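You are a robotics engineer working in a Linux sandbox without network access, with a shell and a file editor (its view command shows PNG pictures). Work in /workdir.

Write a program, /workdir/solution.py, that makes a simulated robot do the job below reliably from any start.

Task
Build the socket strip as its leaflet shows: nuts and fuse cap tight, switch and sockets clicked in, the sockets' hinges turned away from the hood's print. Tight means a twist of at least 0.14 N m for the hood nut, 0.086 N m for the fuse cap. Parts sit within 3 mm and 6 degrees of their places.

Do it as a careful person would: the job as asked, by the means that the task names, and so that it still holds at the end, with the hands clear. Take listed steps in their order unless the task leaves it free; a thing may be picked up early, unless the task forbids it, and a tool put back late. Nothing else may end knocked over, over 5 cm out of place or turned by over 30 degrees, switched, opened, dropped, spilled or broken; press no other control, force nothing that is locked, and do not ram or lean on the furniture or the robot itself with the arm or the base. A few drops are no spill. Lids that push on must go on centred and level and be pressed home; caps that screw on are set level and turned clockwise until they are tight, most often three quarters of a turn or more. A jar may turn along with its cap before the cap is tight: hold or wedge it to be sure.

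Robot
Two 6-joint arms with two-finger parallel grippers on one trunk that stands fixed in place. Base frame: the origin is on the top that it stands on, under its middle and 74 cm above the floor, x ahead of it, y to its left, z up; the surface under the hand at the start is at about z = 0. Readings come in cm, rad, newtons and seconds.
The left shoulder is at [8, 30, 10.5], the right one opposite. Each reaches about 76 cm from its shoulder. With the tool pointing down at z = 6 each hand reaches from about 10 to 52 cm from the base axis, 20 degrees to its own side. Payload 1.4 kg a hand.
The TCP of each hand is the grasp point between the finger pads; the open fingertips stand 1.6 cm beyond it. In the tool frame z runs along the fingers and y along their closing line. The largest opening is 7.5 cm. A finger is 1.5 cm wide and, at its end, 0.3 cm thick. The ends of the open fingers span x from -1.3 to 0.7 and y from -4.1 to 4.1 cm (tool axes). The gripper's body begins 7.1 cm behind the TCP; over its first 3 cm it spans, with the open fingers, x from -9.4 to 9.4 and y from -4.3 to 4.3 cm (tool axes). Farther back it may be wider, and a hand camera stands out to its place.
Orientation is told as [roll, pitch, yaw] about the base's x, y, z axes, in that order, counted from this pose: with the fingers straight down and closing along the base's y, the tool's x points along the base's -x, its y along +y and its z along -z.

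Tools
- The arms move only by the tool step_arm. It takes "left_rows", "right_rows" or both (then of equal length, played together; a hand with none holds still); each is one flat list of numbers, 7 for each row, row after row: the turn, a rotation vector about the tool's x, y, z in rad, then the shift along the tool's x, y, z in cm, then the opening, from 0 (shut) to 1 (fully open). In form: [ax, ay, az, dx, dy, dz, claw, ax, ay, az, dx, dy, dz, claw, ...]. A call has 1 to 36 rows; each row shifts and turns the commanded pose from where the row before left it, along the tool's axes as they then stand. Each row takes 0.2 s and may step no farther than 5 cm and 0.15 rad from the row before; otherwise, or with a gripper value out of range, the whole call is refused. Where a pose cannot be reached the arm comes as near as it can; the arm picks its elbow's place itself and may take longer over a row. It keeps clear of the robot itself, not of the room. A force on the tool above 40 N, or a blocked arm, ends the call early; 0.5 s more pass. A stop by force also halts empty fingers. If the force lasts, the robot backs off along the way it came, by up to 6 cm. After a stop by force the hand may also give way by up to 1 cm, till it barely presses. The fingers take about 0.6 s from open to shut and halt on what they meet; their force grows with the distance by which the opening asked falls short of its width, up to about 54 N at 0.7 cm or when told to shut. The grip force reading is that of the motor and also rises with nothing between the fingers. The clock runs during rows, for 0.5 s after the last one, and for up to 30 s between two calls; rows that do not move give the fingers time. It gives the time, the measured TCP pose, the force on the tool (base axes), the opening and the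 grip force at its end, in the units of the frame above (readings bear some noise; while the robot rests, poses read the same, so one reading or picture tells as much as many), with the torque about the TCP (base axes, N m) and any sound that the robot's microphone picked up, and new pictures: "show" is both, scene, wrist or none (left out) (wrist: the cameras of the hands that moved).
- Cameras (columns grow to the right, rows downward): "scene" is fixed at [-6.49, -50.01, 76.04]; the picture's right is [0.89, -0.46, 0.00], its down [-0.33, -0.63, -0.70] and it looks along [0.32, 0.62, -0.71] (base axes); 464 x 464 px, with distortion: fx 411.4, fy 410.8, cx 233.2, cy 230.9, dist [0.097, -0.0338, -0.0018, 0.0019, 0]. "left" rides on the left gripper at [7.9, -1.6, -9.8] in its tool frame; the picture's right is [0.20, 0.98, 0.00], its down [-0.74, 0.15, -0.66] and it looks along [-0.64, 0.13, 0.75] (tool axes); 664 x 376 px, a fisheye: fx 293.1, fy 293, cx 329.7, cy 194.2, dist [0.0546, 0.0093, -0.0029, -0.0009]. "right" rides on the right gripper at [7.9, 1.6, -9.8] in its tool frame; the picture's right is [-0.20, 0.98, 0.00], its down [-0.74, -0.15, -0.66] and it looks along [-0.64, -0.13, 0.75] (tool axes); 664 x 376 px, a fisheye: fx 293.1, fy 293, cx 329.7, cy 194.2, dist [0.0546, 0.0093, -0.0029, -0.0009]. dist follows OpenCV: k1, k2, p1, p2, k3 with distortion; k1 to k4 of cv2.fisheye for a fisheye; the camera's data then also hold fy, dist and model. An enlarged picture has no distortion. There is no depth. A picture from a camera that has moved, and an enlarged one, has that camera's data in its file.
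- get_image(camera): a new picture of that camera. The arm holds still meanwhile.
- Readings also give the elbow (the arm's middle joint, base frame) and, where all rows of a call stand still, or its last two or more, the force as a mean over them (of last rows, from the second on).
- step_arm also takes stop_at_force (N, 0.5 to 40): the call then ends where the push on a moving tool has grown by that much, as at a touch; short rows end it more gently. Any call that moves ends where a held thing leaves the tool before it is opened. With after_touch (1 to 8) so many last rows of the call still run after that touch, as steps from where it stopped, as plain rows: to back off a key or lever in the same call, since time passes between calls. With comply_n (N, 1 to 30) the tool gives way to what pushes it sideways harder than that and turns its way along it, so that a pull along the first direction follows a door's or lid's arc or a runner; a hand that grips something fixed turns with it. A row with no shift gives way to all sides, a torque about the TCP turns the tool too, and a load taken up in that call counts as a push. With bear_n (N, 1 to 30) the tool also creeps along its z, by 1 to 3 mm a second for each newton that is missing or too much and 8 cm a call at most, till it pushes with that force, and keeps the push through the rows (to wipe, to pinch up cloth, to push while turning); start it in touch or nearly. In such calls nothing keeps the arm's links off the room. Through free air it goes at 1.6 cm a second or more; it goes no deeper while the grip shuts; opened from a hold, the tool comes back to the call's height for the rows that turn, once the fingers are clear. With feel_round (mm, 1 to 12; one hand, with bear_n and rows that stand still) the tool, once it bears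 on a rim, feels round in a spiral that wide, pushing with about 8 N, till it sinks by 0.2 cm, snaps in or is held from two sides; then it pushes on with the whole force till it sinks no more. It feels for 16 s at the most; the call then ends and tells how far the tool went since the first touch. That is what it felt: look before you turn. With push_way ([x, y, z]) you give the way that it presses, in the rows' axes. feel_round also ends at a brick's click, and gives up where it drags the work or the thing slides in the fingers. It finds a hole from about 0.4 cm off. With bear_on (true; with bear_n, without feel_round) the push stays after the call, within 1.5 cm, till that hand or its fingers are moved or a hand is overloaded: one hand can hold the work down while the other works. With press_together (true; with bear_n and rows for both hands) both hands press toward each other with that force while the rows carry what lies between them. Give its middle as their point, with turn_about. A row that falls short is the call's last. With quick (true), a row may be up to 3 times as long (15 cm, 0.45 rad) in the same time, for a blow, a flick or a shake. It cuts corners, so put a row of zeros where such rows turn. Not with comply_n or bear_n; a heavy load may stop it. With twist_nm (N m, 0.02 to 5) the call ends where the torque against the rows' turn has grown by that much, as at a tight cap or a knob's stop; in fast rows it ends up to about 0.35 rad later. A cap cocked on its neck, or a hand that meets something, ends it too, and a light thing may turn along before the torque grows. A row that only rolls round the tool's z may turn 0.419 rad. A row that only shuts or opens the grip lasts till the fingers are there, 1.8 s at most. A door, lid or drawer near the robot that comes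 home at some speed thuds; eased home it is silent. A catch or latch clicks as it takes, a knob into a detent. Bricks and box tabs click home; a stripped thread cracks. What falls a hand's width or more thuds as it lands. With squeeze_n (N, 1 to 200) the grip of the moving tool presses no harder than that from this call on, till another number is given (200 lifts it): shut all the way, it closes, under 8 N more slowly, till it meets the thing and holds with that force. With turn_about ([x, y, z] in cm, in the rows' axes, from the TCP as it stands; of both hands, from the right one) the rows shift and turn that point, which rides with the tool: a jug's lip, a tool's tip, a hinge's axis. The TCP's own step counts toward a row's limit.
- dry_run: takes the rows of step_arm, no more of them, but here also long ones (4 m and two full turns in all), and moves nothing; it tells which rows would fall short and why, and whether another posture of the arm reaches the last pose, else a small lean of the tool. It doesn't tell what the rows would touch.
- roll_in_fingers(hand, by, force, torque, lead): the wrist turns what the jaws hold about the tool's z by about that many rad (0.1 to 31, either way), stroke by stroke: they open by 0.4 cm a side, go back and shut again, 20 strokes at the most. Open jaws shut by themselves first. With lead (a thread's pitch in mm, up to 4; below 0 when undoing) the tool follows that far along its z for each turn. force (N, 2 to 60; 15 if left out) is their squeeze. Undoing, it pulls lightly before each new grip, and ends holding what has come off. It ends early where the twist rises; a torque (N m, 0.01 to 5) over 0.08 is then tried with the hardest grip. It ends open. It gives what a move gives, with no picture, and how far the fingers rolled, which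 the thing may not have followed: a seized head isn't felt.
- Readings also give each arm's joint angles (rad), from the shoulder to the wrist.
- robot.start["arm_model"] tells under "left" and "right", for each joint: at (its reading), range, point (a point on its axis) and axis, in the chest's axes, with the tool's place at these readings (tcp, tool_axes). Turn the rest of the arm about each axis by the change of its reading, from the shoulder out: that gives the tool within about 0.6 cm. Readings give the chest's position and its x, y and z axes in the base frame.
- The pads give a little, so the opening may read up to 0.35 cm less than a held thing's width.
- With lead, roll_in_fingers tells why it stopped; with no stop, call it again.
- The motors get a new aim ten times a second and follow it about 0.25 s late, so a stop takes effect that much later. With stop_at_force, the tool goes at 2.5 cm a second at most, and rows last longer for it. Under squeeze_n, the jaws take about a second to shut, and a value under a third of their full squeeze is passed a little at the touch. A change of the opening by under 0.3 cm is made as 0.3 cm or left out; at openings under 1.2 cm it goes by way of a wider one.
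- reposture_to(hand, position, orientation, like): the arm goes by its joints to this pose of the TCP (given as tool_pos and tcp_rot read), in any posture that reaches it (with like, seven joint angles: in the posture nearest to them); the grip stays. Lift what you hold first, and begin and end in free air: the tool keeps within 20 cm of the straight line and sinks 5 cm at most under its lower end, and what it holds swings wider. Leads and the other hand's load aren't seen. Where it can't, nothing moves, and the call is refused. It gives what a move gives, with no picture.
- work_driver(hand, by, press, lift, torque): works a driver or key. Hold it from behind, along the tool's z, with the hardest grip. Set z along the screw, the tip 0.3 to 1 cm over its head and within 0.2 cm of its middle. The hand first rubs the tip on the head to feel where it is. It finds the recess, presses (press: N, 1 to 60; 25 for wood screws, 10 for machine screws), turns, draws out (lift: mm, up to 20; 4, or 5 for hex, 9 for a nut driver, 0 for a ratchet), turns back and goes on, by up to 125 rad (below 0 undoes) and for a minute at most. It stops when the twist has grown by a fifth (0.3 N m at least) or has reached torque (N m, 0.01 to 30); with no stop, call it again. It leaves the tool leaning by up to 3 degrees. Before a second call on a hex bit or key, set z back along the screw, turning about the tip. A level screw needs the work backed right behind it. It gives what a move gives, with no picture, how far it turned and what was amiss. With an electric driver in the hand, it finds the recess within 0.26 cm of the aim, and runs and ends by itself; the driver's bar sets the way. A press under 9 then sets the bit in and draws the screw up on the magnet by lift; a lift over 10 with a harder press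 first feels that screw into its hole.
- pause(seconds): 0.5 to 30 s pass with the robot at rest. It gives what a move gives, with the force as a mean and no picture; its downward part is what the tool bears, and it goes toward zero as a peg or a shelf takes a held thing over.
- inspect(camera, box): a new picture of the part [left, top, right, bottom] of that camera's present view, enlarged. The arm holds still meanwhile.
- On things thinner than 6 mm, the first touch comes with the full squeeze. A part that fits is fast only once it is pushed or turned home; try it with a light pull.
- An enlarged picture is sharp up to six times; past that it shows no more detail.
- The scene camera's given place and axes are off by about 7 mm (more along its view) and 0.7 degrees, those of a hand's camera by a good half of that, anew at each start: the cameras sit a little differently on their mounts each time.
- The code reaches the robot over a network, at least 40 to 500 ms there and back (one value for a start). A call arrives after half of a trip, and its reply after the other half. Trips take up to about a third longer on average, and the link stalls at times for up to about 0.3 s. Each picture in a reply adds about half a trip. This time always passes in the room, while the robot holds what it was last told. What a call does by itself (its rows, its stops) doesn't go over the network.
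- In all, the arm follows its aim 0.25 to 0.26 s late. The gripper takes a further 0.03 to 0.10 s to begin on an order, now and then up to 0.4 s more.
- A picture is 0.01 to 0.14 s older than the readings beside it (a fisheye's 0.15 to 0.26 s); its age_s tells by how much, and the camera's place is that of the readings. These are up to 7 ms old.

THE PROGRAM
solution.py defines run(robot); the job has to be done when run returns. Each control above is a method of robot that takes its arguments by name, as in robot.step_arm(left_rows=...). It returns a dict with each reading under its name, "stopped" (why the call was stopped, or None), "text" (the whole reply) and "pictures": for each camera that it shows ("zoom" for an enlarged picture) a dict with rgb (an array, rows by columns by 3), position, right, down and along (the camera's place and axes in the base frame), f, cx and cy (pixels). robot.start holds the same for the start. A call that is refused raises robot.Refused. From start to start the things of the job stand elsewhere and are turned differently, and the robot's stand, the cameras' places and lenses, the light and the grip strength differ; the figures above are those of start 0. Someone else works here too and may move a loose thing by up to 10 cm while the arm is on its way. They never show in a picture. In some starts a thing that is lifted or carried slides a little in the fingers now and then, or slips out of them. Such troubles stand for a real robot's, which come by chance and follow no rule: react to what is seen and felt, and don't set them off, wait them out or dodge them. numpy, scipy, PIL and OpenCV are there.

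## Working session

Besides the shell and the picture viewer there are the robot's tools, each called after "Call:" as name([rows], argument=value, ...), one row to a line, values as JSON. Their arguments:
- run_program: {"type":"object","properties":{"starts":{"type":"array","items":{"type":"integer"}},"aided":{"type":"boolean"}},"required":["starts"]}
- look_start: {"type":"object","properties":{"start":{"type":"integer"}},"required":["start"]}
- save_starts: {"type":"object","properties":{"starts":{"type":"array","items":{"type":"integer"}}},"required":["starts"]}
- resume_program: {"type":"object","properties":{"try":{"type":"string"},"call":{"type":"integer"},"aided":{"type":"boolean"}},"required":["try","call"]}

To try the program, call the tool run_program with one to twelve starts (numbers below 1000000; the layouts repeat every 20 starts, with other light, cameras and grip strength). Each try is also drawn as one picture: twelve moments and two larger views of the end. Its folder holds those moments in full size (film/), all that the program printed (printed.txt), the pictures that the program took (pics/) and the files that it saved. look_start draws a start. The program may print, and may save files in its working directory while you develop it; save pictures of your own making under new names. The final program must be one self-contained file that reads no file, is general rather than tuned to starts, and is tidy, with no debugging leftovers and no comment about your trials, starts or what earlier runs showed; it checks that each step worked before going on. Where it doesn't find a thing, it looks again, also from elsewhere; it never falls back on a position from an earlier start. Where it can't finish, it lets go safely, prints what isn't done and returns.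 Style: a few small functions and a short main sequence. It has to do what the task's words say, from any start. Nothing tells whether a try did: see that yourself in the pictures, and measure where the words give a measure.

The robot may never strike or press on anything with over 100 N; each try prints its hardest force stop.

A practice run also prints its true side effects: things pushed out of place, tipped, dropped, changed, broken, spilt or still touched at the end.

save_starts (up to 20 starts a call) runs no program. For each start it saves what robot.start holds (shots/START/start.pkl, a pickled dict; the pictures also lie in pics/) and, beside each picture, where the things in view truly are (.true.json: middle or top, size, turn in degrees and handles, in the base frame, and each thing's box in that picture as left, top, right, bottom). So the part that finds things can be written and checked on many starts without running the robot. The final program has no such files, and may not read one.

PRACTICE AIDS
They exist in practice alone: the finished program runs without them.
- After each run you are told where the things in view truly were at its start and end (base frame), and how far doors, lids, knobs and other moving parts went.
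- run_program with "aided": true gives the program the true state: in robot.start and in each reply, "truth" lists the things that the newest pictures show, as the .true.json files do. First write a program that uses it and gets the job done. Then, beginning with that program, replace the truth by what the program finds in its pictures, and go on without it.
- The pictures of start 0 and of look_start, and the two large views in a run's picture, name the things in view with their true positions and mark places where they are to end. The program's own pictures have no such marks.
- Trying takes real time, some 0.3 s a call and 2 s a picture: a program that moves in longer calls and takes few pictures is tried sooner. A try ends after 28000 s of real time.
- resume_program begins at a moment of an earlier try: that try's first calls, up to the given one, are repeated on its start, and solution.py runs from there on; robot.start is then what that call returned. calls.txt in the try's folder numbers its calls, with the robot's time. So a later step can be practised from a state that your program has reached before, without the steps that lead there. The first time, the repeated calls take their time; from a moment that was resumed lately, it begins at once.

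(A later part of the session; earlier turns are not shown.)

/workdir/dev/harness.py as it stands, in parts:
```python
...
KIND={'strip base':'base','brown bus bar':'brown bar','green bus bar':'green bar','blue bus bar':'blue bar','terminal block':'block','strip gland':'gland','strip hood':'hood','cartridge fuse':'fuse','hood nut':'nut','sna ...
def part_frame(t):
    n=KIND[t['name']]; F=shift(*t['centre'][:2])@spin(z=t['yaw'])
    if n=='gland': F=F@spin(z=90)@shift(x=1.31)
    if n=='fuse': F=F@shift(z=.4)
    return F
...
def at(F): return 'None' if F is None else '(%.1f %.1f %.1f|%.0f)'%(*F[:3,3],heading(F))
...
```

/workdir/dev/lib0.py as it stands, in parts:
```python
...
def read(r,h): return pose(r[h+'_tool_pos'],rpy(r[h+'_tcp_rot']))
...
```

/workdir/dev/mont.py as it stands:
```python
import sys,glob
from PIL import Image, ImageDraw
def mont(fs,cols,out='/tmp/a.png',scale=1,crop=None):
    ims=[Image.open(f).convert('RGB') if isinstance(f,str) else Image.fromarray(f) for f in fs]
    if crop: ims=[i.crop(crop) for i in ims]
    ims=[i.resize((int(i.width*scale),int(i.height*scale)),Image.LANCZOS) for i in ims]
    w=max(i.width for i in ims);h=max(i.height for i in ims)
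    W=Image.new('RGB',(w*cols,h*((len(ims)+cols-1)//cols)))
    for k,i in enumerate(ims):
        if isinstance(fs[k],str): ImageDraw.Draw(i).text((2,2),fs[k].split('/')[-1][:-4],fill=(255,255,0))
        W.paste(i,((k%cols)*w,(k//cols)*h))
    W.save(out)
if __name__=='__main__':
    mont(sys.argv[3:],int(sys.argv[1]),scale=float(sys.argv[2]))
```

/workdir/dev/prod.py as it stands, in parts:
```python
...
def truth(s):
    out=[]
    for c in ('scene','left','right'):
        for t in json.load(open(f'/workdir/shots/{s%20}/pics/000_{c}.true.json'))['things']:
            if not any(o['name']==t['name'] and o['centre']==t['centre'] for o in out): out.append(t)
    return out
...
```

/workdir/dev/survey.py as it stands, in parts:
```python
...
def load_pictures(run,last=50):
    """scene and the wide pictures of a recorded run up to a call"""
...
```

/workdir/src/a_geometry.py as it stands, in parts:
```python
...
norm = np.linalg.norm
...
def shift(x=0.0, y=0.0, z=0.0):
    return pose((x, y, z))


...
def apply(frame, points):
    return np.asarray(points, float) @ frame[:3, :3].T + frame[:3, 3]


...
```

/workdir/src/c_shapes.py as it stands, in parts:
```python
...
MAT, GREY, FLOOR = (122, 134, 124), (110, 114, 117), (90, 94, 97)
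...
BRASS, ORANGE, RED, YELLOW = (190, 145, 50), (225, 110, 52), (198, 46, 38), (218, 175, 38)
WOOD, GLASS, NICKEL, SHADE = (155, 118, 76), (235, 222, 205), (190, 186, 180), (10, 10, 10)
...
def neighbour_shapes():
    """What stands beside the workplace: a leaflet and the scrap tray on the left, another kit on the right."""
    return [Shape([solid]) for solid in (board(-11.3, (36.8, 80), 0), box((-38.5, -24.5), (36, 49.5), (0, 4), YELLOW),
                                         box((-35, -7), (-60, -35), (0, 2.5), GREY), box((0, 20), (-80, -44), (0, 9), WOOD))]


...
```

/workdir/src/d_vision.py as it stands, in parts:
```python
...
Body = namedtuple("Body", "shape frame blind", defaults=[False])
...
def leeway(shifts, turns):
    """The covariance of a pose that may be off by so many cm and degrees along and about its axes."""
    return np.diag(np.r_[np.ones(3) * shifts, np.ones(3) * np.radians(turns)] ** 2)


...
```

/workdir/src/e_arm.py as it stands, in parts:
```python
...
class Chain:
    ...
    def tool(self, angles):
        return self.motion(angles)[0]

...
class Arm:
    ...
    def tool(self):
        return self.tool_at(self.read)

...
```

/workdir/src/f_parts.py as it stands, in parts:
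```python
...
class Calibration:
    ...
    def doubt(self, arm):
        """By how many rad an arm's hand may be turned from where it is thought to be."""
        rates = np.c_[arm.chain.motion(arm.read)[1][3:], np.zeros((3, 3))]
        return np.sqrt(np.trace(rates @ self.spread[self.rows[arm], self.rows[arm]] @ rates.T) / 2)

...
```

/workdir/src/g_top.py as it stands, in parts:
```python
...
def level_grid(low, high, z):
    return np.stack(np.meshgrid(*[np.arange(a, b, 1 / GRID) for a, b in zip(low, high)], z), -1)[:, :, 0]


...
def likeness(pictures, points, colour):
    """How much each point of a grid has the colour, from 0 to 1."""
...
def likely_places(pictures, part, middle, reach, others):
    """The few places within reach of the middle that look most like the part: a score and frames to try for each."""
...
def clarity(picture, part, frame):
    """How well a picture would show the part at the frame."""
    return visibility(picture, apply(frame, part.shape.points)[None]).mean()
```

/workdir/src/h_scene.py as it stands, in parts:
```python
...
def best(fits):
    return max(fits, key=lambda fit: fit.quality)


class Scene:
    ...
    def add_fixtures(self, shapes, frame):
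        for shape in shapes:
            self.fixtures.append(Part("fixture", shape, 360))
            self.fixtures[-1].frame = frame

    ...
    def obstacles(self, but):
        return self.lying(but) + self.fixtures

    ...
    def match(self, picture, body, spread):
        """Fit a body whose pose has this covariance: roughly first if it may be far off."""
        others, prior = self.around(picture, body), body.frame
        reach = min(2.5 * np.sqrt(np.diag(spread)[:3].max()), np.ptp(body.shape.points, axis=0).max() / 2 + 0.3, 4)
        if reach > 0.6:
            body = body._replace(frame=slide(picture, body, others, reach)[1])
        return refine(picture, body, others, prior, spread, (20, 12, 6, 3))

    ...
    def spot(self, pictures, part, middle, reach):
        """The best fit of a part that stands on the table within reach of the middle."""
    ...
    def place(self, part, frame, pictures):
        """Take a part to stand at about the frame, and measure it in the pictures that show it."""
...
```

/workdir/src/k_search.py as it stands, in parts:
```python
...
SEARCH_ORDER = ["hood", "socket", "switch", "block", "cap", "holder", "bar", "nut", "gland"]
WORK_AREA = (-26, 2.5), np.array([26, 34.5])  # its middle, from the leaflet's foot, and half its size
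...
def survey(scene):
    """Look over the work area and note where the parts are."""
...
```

View /tmp/a.png

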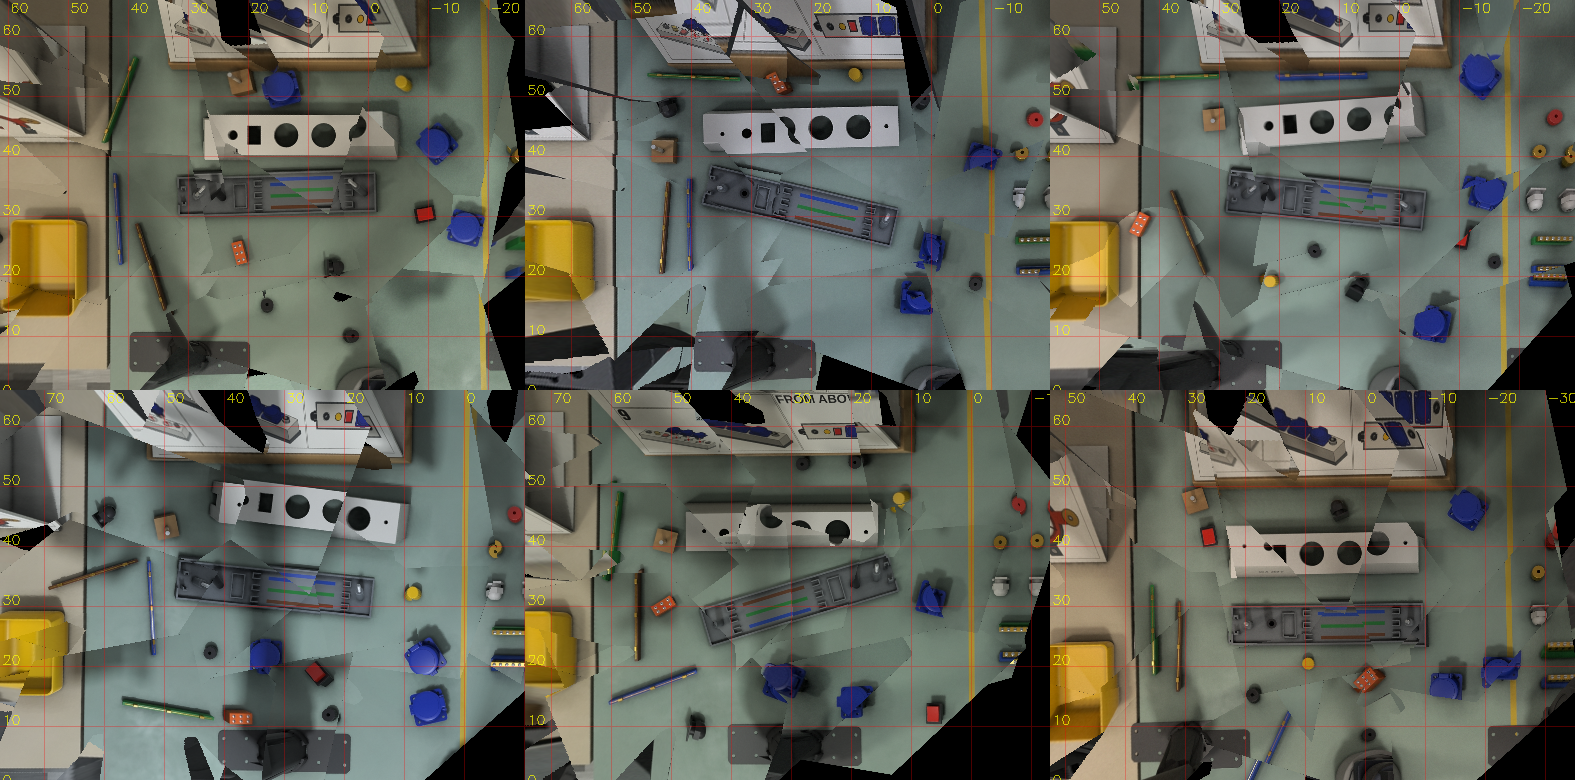

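```bash
cd /workdir && cat > /tmp/t2.py <<'EOF'
exec(open('/workdir/dev/survey.py').read())
def one(s):
    out=[]
    scene,pics=load_pictures(f'035_start{s}',48 if s in(101,104,105) else 46)
    fit=best(scene.spot([p],scene.strip,p.tool[:3,3],22) for p in pics[:3]); scene.place(scene.strip,fit.frame,pics)
    x,y=scene.strip.frame[:2,3]
    foot=level_grid((x+12,y-14),(x+34,y+14),0); line=level_grid((x-15,y-42),(x+15,y-20),0)
    pw=likeness(pics,foot,WOOD).mean(0); pm=likeness(pics,foot,MAT).mean(0); py=likeness(pics,line,YELLOW).mean(1)
    rise=pw[3:]-pw[:-3]; fall=pm[:-3]-pm[3:]
    out.append(f'{s} wood {foot[0,rise.argmax(),0]+.5:.1f} {rise.max():.2f} mat {foot[0,fall.argmax(),0]+.5:.1f} {fall.max():.2f} line {line[py.argmax(),0,1]+31.1:.1f} {py.max():.2f} base {at(scene.strip.frame)}')
    scene.leaflet.frame=shift(foot[0,rise.argmax(),0]+.5,line[py.argmax(),0,1]+31.1); scene.add_fixtures(neighbour_shapes(),scene.leaflet.frame)
    T=[(KIND[t['name']],part_frame(t)) for t in truth(s) if t['name'] in KIND]
    middle=apply(scene.leaflet.frame,(*WORK_AREA[0],0))
    for kind in SEARCH_ORDER:
        for part in [p for p in scene.parts if p.kind==kind]:
            c=[]
            for score,frames in likely_places(pics,part,middle[:2],WORK_AREA[1],scene.obstacles(part)):
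                p=max(pics,key=lambda p:clarity(p,part,frames[0])); doubt=np.degrees(scene.calibration.doubt(p.arm))
                spread=leeway([0.5,0.5,0.12+0.3*doubt],[1+doubt,1+doubt,10 if part.radius<4 else 3])
                f=best(scene.match(p,Body(part.shape,fr),spread) for fr in frames)
                ok=any(n==part.name.replace('holder','fuse') and norm((F-f.frame)[:2,3])<1.6 for n,F in T)
                c.append((score+f.quality,f,f"{'T' if ok else 'f'}{score:.2f}/{f.quality:.2f}/{f.count}"))
            if c: scene.place(part,max(c,key=lambda a:a[0])[1].frame,pics)
            out.append(f'  {part.name[:6]}: '+' '.join(a[2] for a in c))
    cv2.imwrite(f'/tmp/w{s}.png',pics[4].rgb[...,::-1])
    return out[0]+'\n'+''.join(out[1:])
from multiprocessing import Pool
for l in Pool(2).map(one,(101,104,105,109,112,119)): print(l)
EOF
OMP_NUM_THREADS=1 python3 /tmp/t2.py; python3 dev/mont.py 3 0.6 /tmp/w101.png /tmp/w104.png /tmp/w112.png
```

```text
101 wood 55.4 0.50 mat 55.1 0.22 line 11.5 0.41 base (33.9 15.4 0.0|-88)
  hood: T0.45/0.98/332 f0.37/0.75/282 f0.31/0.94/444 f0.27/0.17/571  socket: T0.75/0.78/123 T0.68/0.87/133 T0.68/0.80/166  socket: T0.75/0.78/123 T0.69/0.80/158  socket: T0.69/0.80/158  switch: T0.72/0.93/116  block: T0.49/0.88/111  cap: T0.67/0.93/24  holder: T0.66/0.75/44  brown : T0.35/0.69/232 f0.34/0.08/30 f0.34/0.24/170 f0.30/0.00/0 f0.29/0.21/100  green : T0.41/0.61/215 f0.29/0.42/204 f0.27/0.35/254  blue b: T0.39/0.79/297 f0.29/0.55/360 f0.28/0.57/255  nut: T0.69/0.89/36 f0.64/0.25/54 T0.63/0.74/39  nut: f0.63/0.27/53 T0.63/0.74/39  gland: T0.50/0.58/65
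104 wood 55.0 0.49 mat 54.6 0.19 line 21.5 0.26 base (31.8 21.8 0.0|-103)
  hood: T0.49/0.99/343 f0.36/0.43/434 f0.31/0.75/384  socket: T0.65/0.80/170 T0.64/0.83/156 T0.62/0.80/113  socket: T0.65/0.80/170 T0.62/0.79/118  socket: T0.60/0.79/116  switch: f0.12/0.47/74  block: T0.24/0.79/19 T0.21/0.89/22 f0.18/0.33/87  cap: T0.65/0.94/31 f0.63/0.28/18 f0.47/0.23/27 f0.45/0.12/32 f0.44/0.08/35  holder: T0.75/0.84/77  brown : T0.36/0.92/320 f0.31/0.17/57 f0.28/0.00/0 f0.27/0.69/245 f0.25/0.72/365  green : T0.24/0.70/311 f0.17/0.55/320 f0.15/0.51/275  blue b: T0.32/0.86/356 f0.23/0.60/301 f0.23/0.90/309  nut: T0.65/0.77/15 f0.59/0.21/35 T0.55/0.65/46 f0.43/0.34/24  nut: f0.59/0.21/35 T0.55/0.66/46 f0.43/0.35/24  gland: T0.49/0.66/33 f0.34/0.33/29 f0.31/0.32/39
105 wood 55.6 0.65 mat 51.6 0.19 line 13.0 0.33 base (32.7 12.3 0.0|-96)
  hood: T0.50/0.83/331 f0.38/0.61/307 f0.33/0.82/413 f0.28/0.13/538  socket: T0.69/0.80/170 T0.68/0.81/113 f0.65/0.84/131  socket: T0.76/0.80/171 T0.70/0.84/132  socket: T0.70/0.84/129  switch: T0.73/0.91/104  block: T0.46/0.95/85  cap: T0.61/0.94/43 f0.55/0.20/16 f0.51/0.12/41 f0.50/0.14/35 f0.50/0.12/33  holder: T0.78/0.95/70 f0.44/0.37/36  brown : f0.43/0.29/190 f0.42/0.14/104 T0.41/0.66/191 f0.40/0.15/236 f0.40/0.23/204  green : T0.27/0.62/266 f0.23/0.48/317 f0.18/0.58/125 f0.17/0.47/299  blue b: T0.60/0.56/222 f0.45/0.36/262 f0.41/0.39/193  nut: T0.71/0.76/47 T0.65/0.78/44 f0.51/0.15/42 f0.49/0.38/32 f0.47/0.02/24  nut: T0.64/0.78/44 f0.52/0.14/41 f0.50/0.38/32 f0.47/0.07/23 f0.36/0.06/21  gland: T0.51/0.85/43 f0.39/0.25/45 f0.34/0.33/29
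109 wood 54.7 0.74 mat 54.7 0.53 line 31.3 0.42 base (33.2 31.5 0.0|-96)
  hood: T0.43/0.96/527 f0.34/0.69/460 f0.29/0.18/401 f0.27/0.95/660  socket: T0.66/0.87/158 T0.60/0.79/178 T0.48/0.78/106  socket: T0.60/0.79/172 T0.45/0.79/106  socket: T0.46/0.80/99  switch: T0.73/0.79/130  block: T0.46/0.90/69  cap: T0.66/0.93/29  holder: T0.70/0.80/54  brown : T0.39/0.70/294 f0.31/0.43/206 f0.27/0.47/330  green : T0.21/0.64/225 f0.16/0.45/191 f0.15/0.44/238  blue b: T0.28/0.82/259 f0.20/0.59/152 f0.19/0.66/335  nut: f0.66/0.27/34 T0.65/0.59/61 T0.65/0.68/55 f0.46/0.28/26 f0.43/0.00/26  nut: f0.68/0.41/35 T0.64/0.63/62 f0.45/0.00/0 f0.43/0.28/26  gland: T0.55/0.71/47 f0.40/0.00/42 f0.34/0.28/30
112 wood 55.1 0.20 mat 45.1 0.31 line 31.1 0.47 base (31.2 28.4 0.0|107)
  hood: T0.33/0.92/231 f0.25/0.25/364 f0.22/0.61/264  socket: T0.65/0.84/208 T0.53/0.92/90 f0.41/0.64/120  socket: T0.52/0.91/91 f0.40/0.65/119  socket: f0.40/0.65/119 T0.24/0.57/115  switch: T0.66/0.73/155  block: T0.46/0.92/118  cap: T0.52/0.97/25 f0.34/0.24/17 f0.33/0.17/19 f0.31/0.07/18  holder: T0.63/0.71/81  brown : T0.32/0.78/342 f0.25/0.62/295 f0.22/0.59/196  green : T0.26/0.81/232 f0.20/0.56/210 f0.19/0.63/162  blue b: T0.25/0.79/206 f0.19/0.09/169 f0.19/0.47/263 f0.18/0.53/181 f0.18/0.73/32  nut: f0.57/0.40/34 f0.36/0.20/46  nut: f0.36/0.20/46 f0.29/0.27/40 f0.27/0.42/22 f0.27/0.32/43 f0.20/0.22/48  gland: f0.34/0.32/69 f0.24/0.42/52
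119 wood 50.6 0.71 mat 50.2 0.43 line 6.9 0.36 base (27.1 6.5 0.0|-89)
  hood: T0.47/0.97/388 f0.35/0.61/428 f0.31/0.94/533 f0.27/0.42/329  socket: T0.69/0.86/138 T0.65/0.83/197 T0.65/0.95/69  socket: T0.69/0.86/136 T0.66/0.82/202  socket: T0.66/0.82/196  switch: T0.71/0.86/134  block: T0.54/0.96/91  cap: T0.68/0.94/36  holder: T0.72/0.88/93  brown : f0.49/0.00/0 f0.45/0.19/221 f0.44/0.33/157 f0.43/0.23/204 f0.40/0.18/217  green : T0.26/0.60/230 f0.21/0.42/334 f0.17/0.38/219 f0.15/0.33/310  blue b: T0.50/0.85/292 f0.36/0.65/269 f0.36/0.62/299  nut: T0.52/0.72/40 T0.47/0.73/42 f0.46/0.22/45 f0.35/0.07/38  nut: f0.47/0.21/45 T0.45/0.73/41 f0.34/0.08/39  gland: T0.32/0.52/62 f0.27/0.22/50 f0.24/0.19/54 f0.24/0.40/51 f0.18/0.50/47
```

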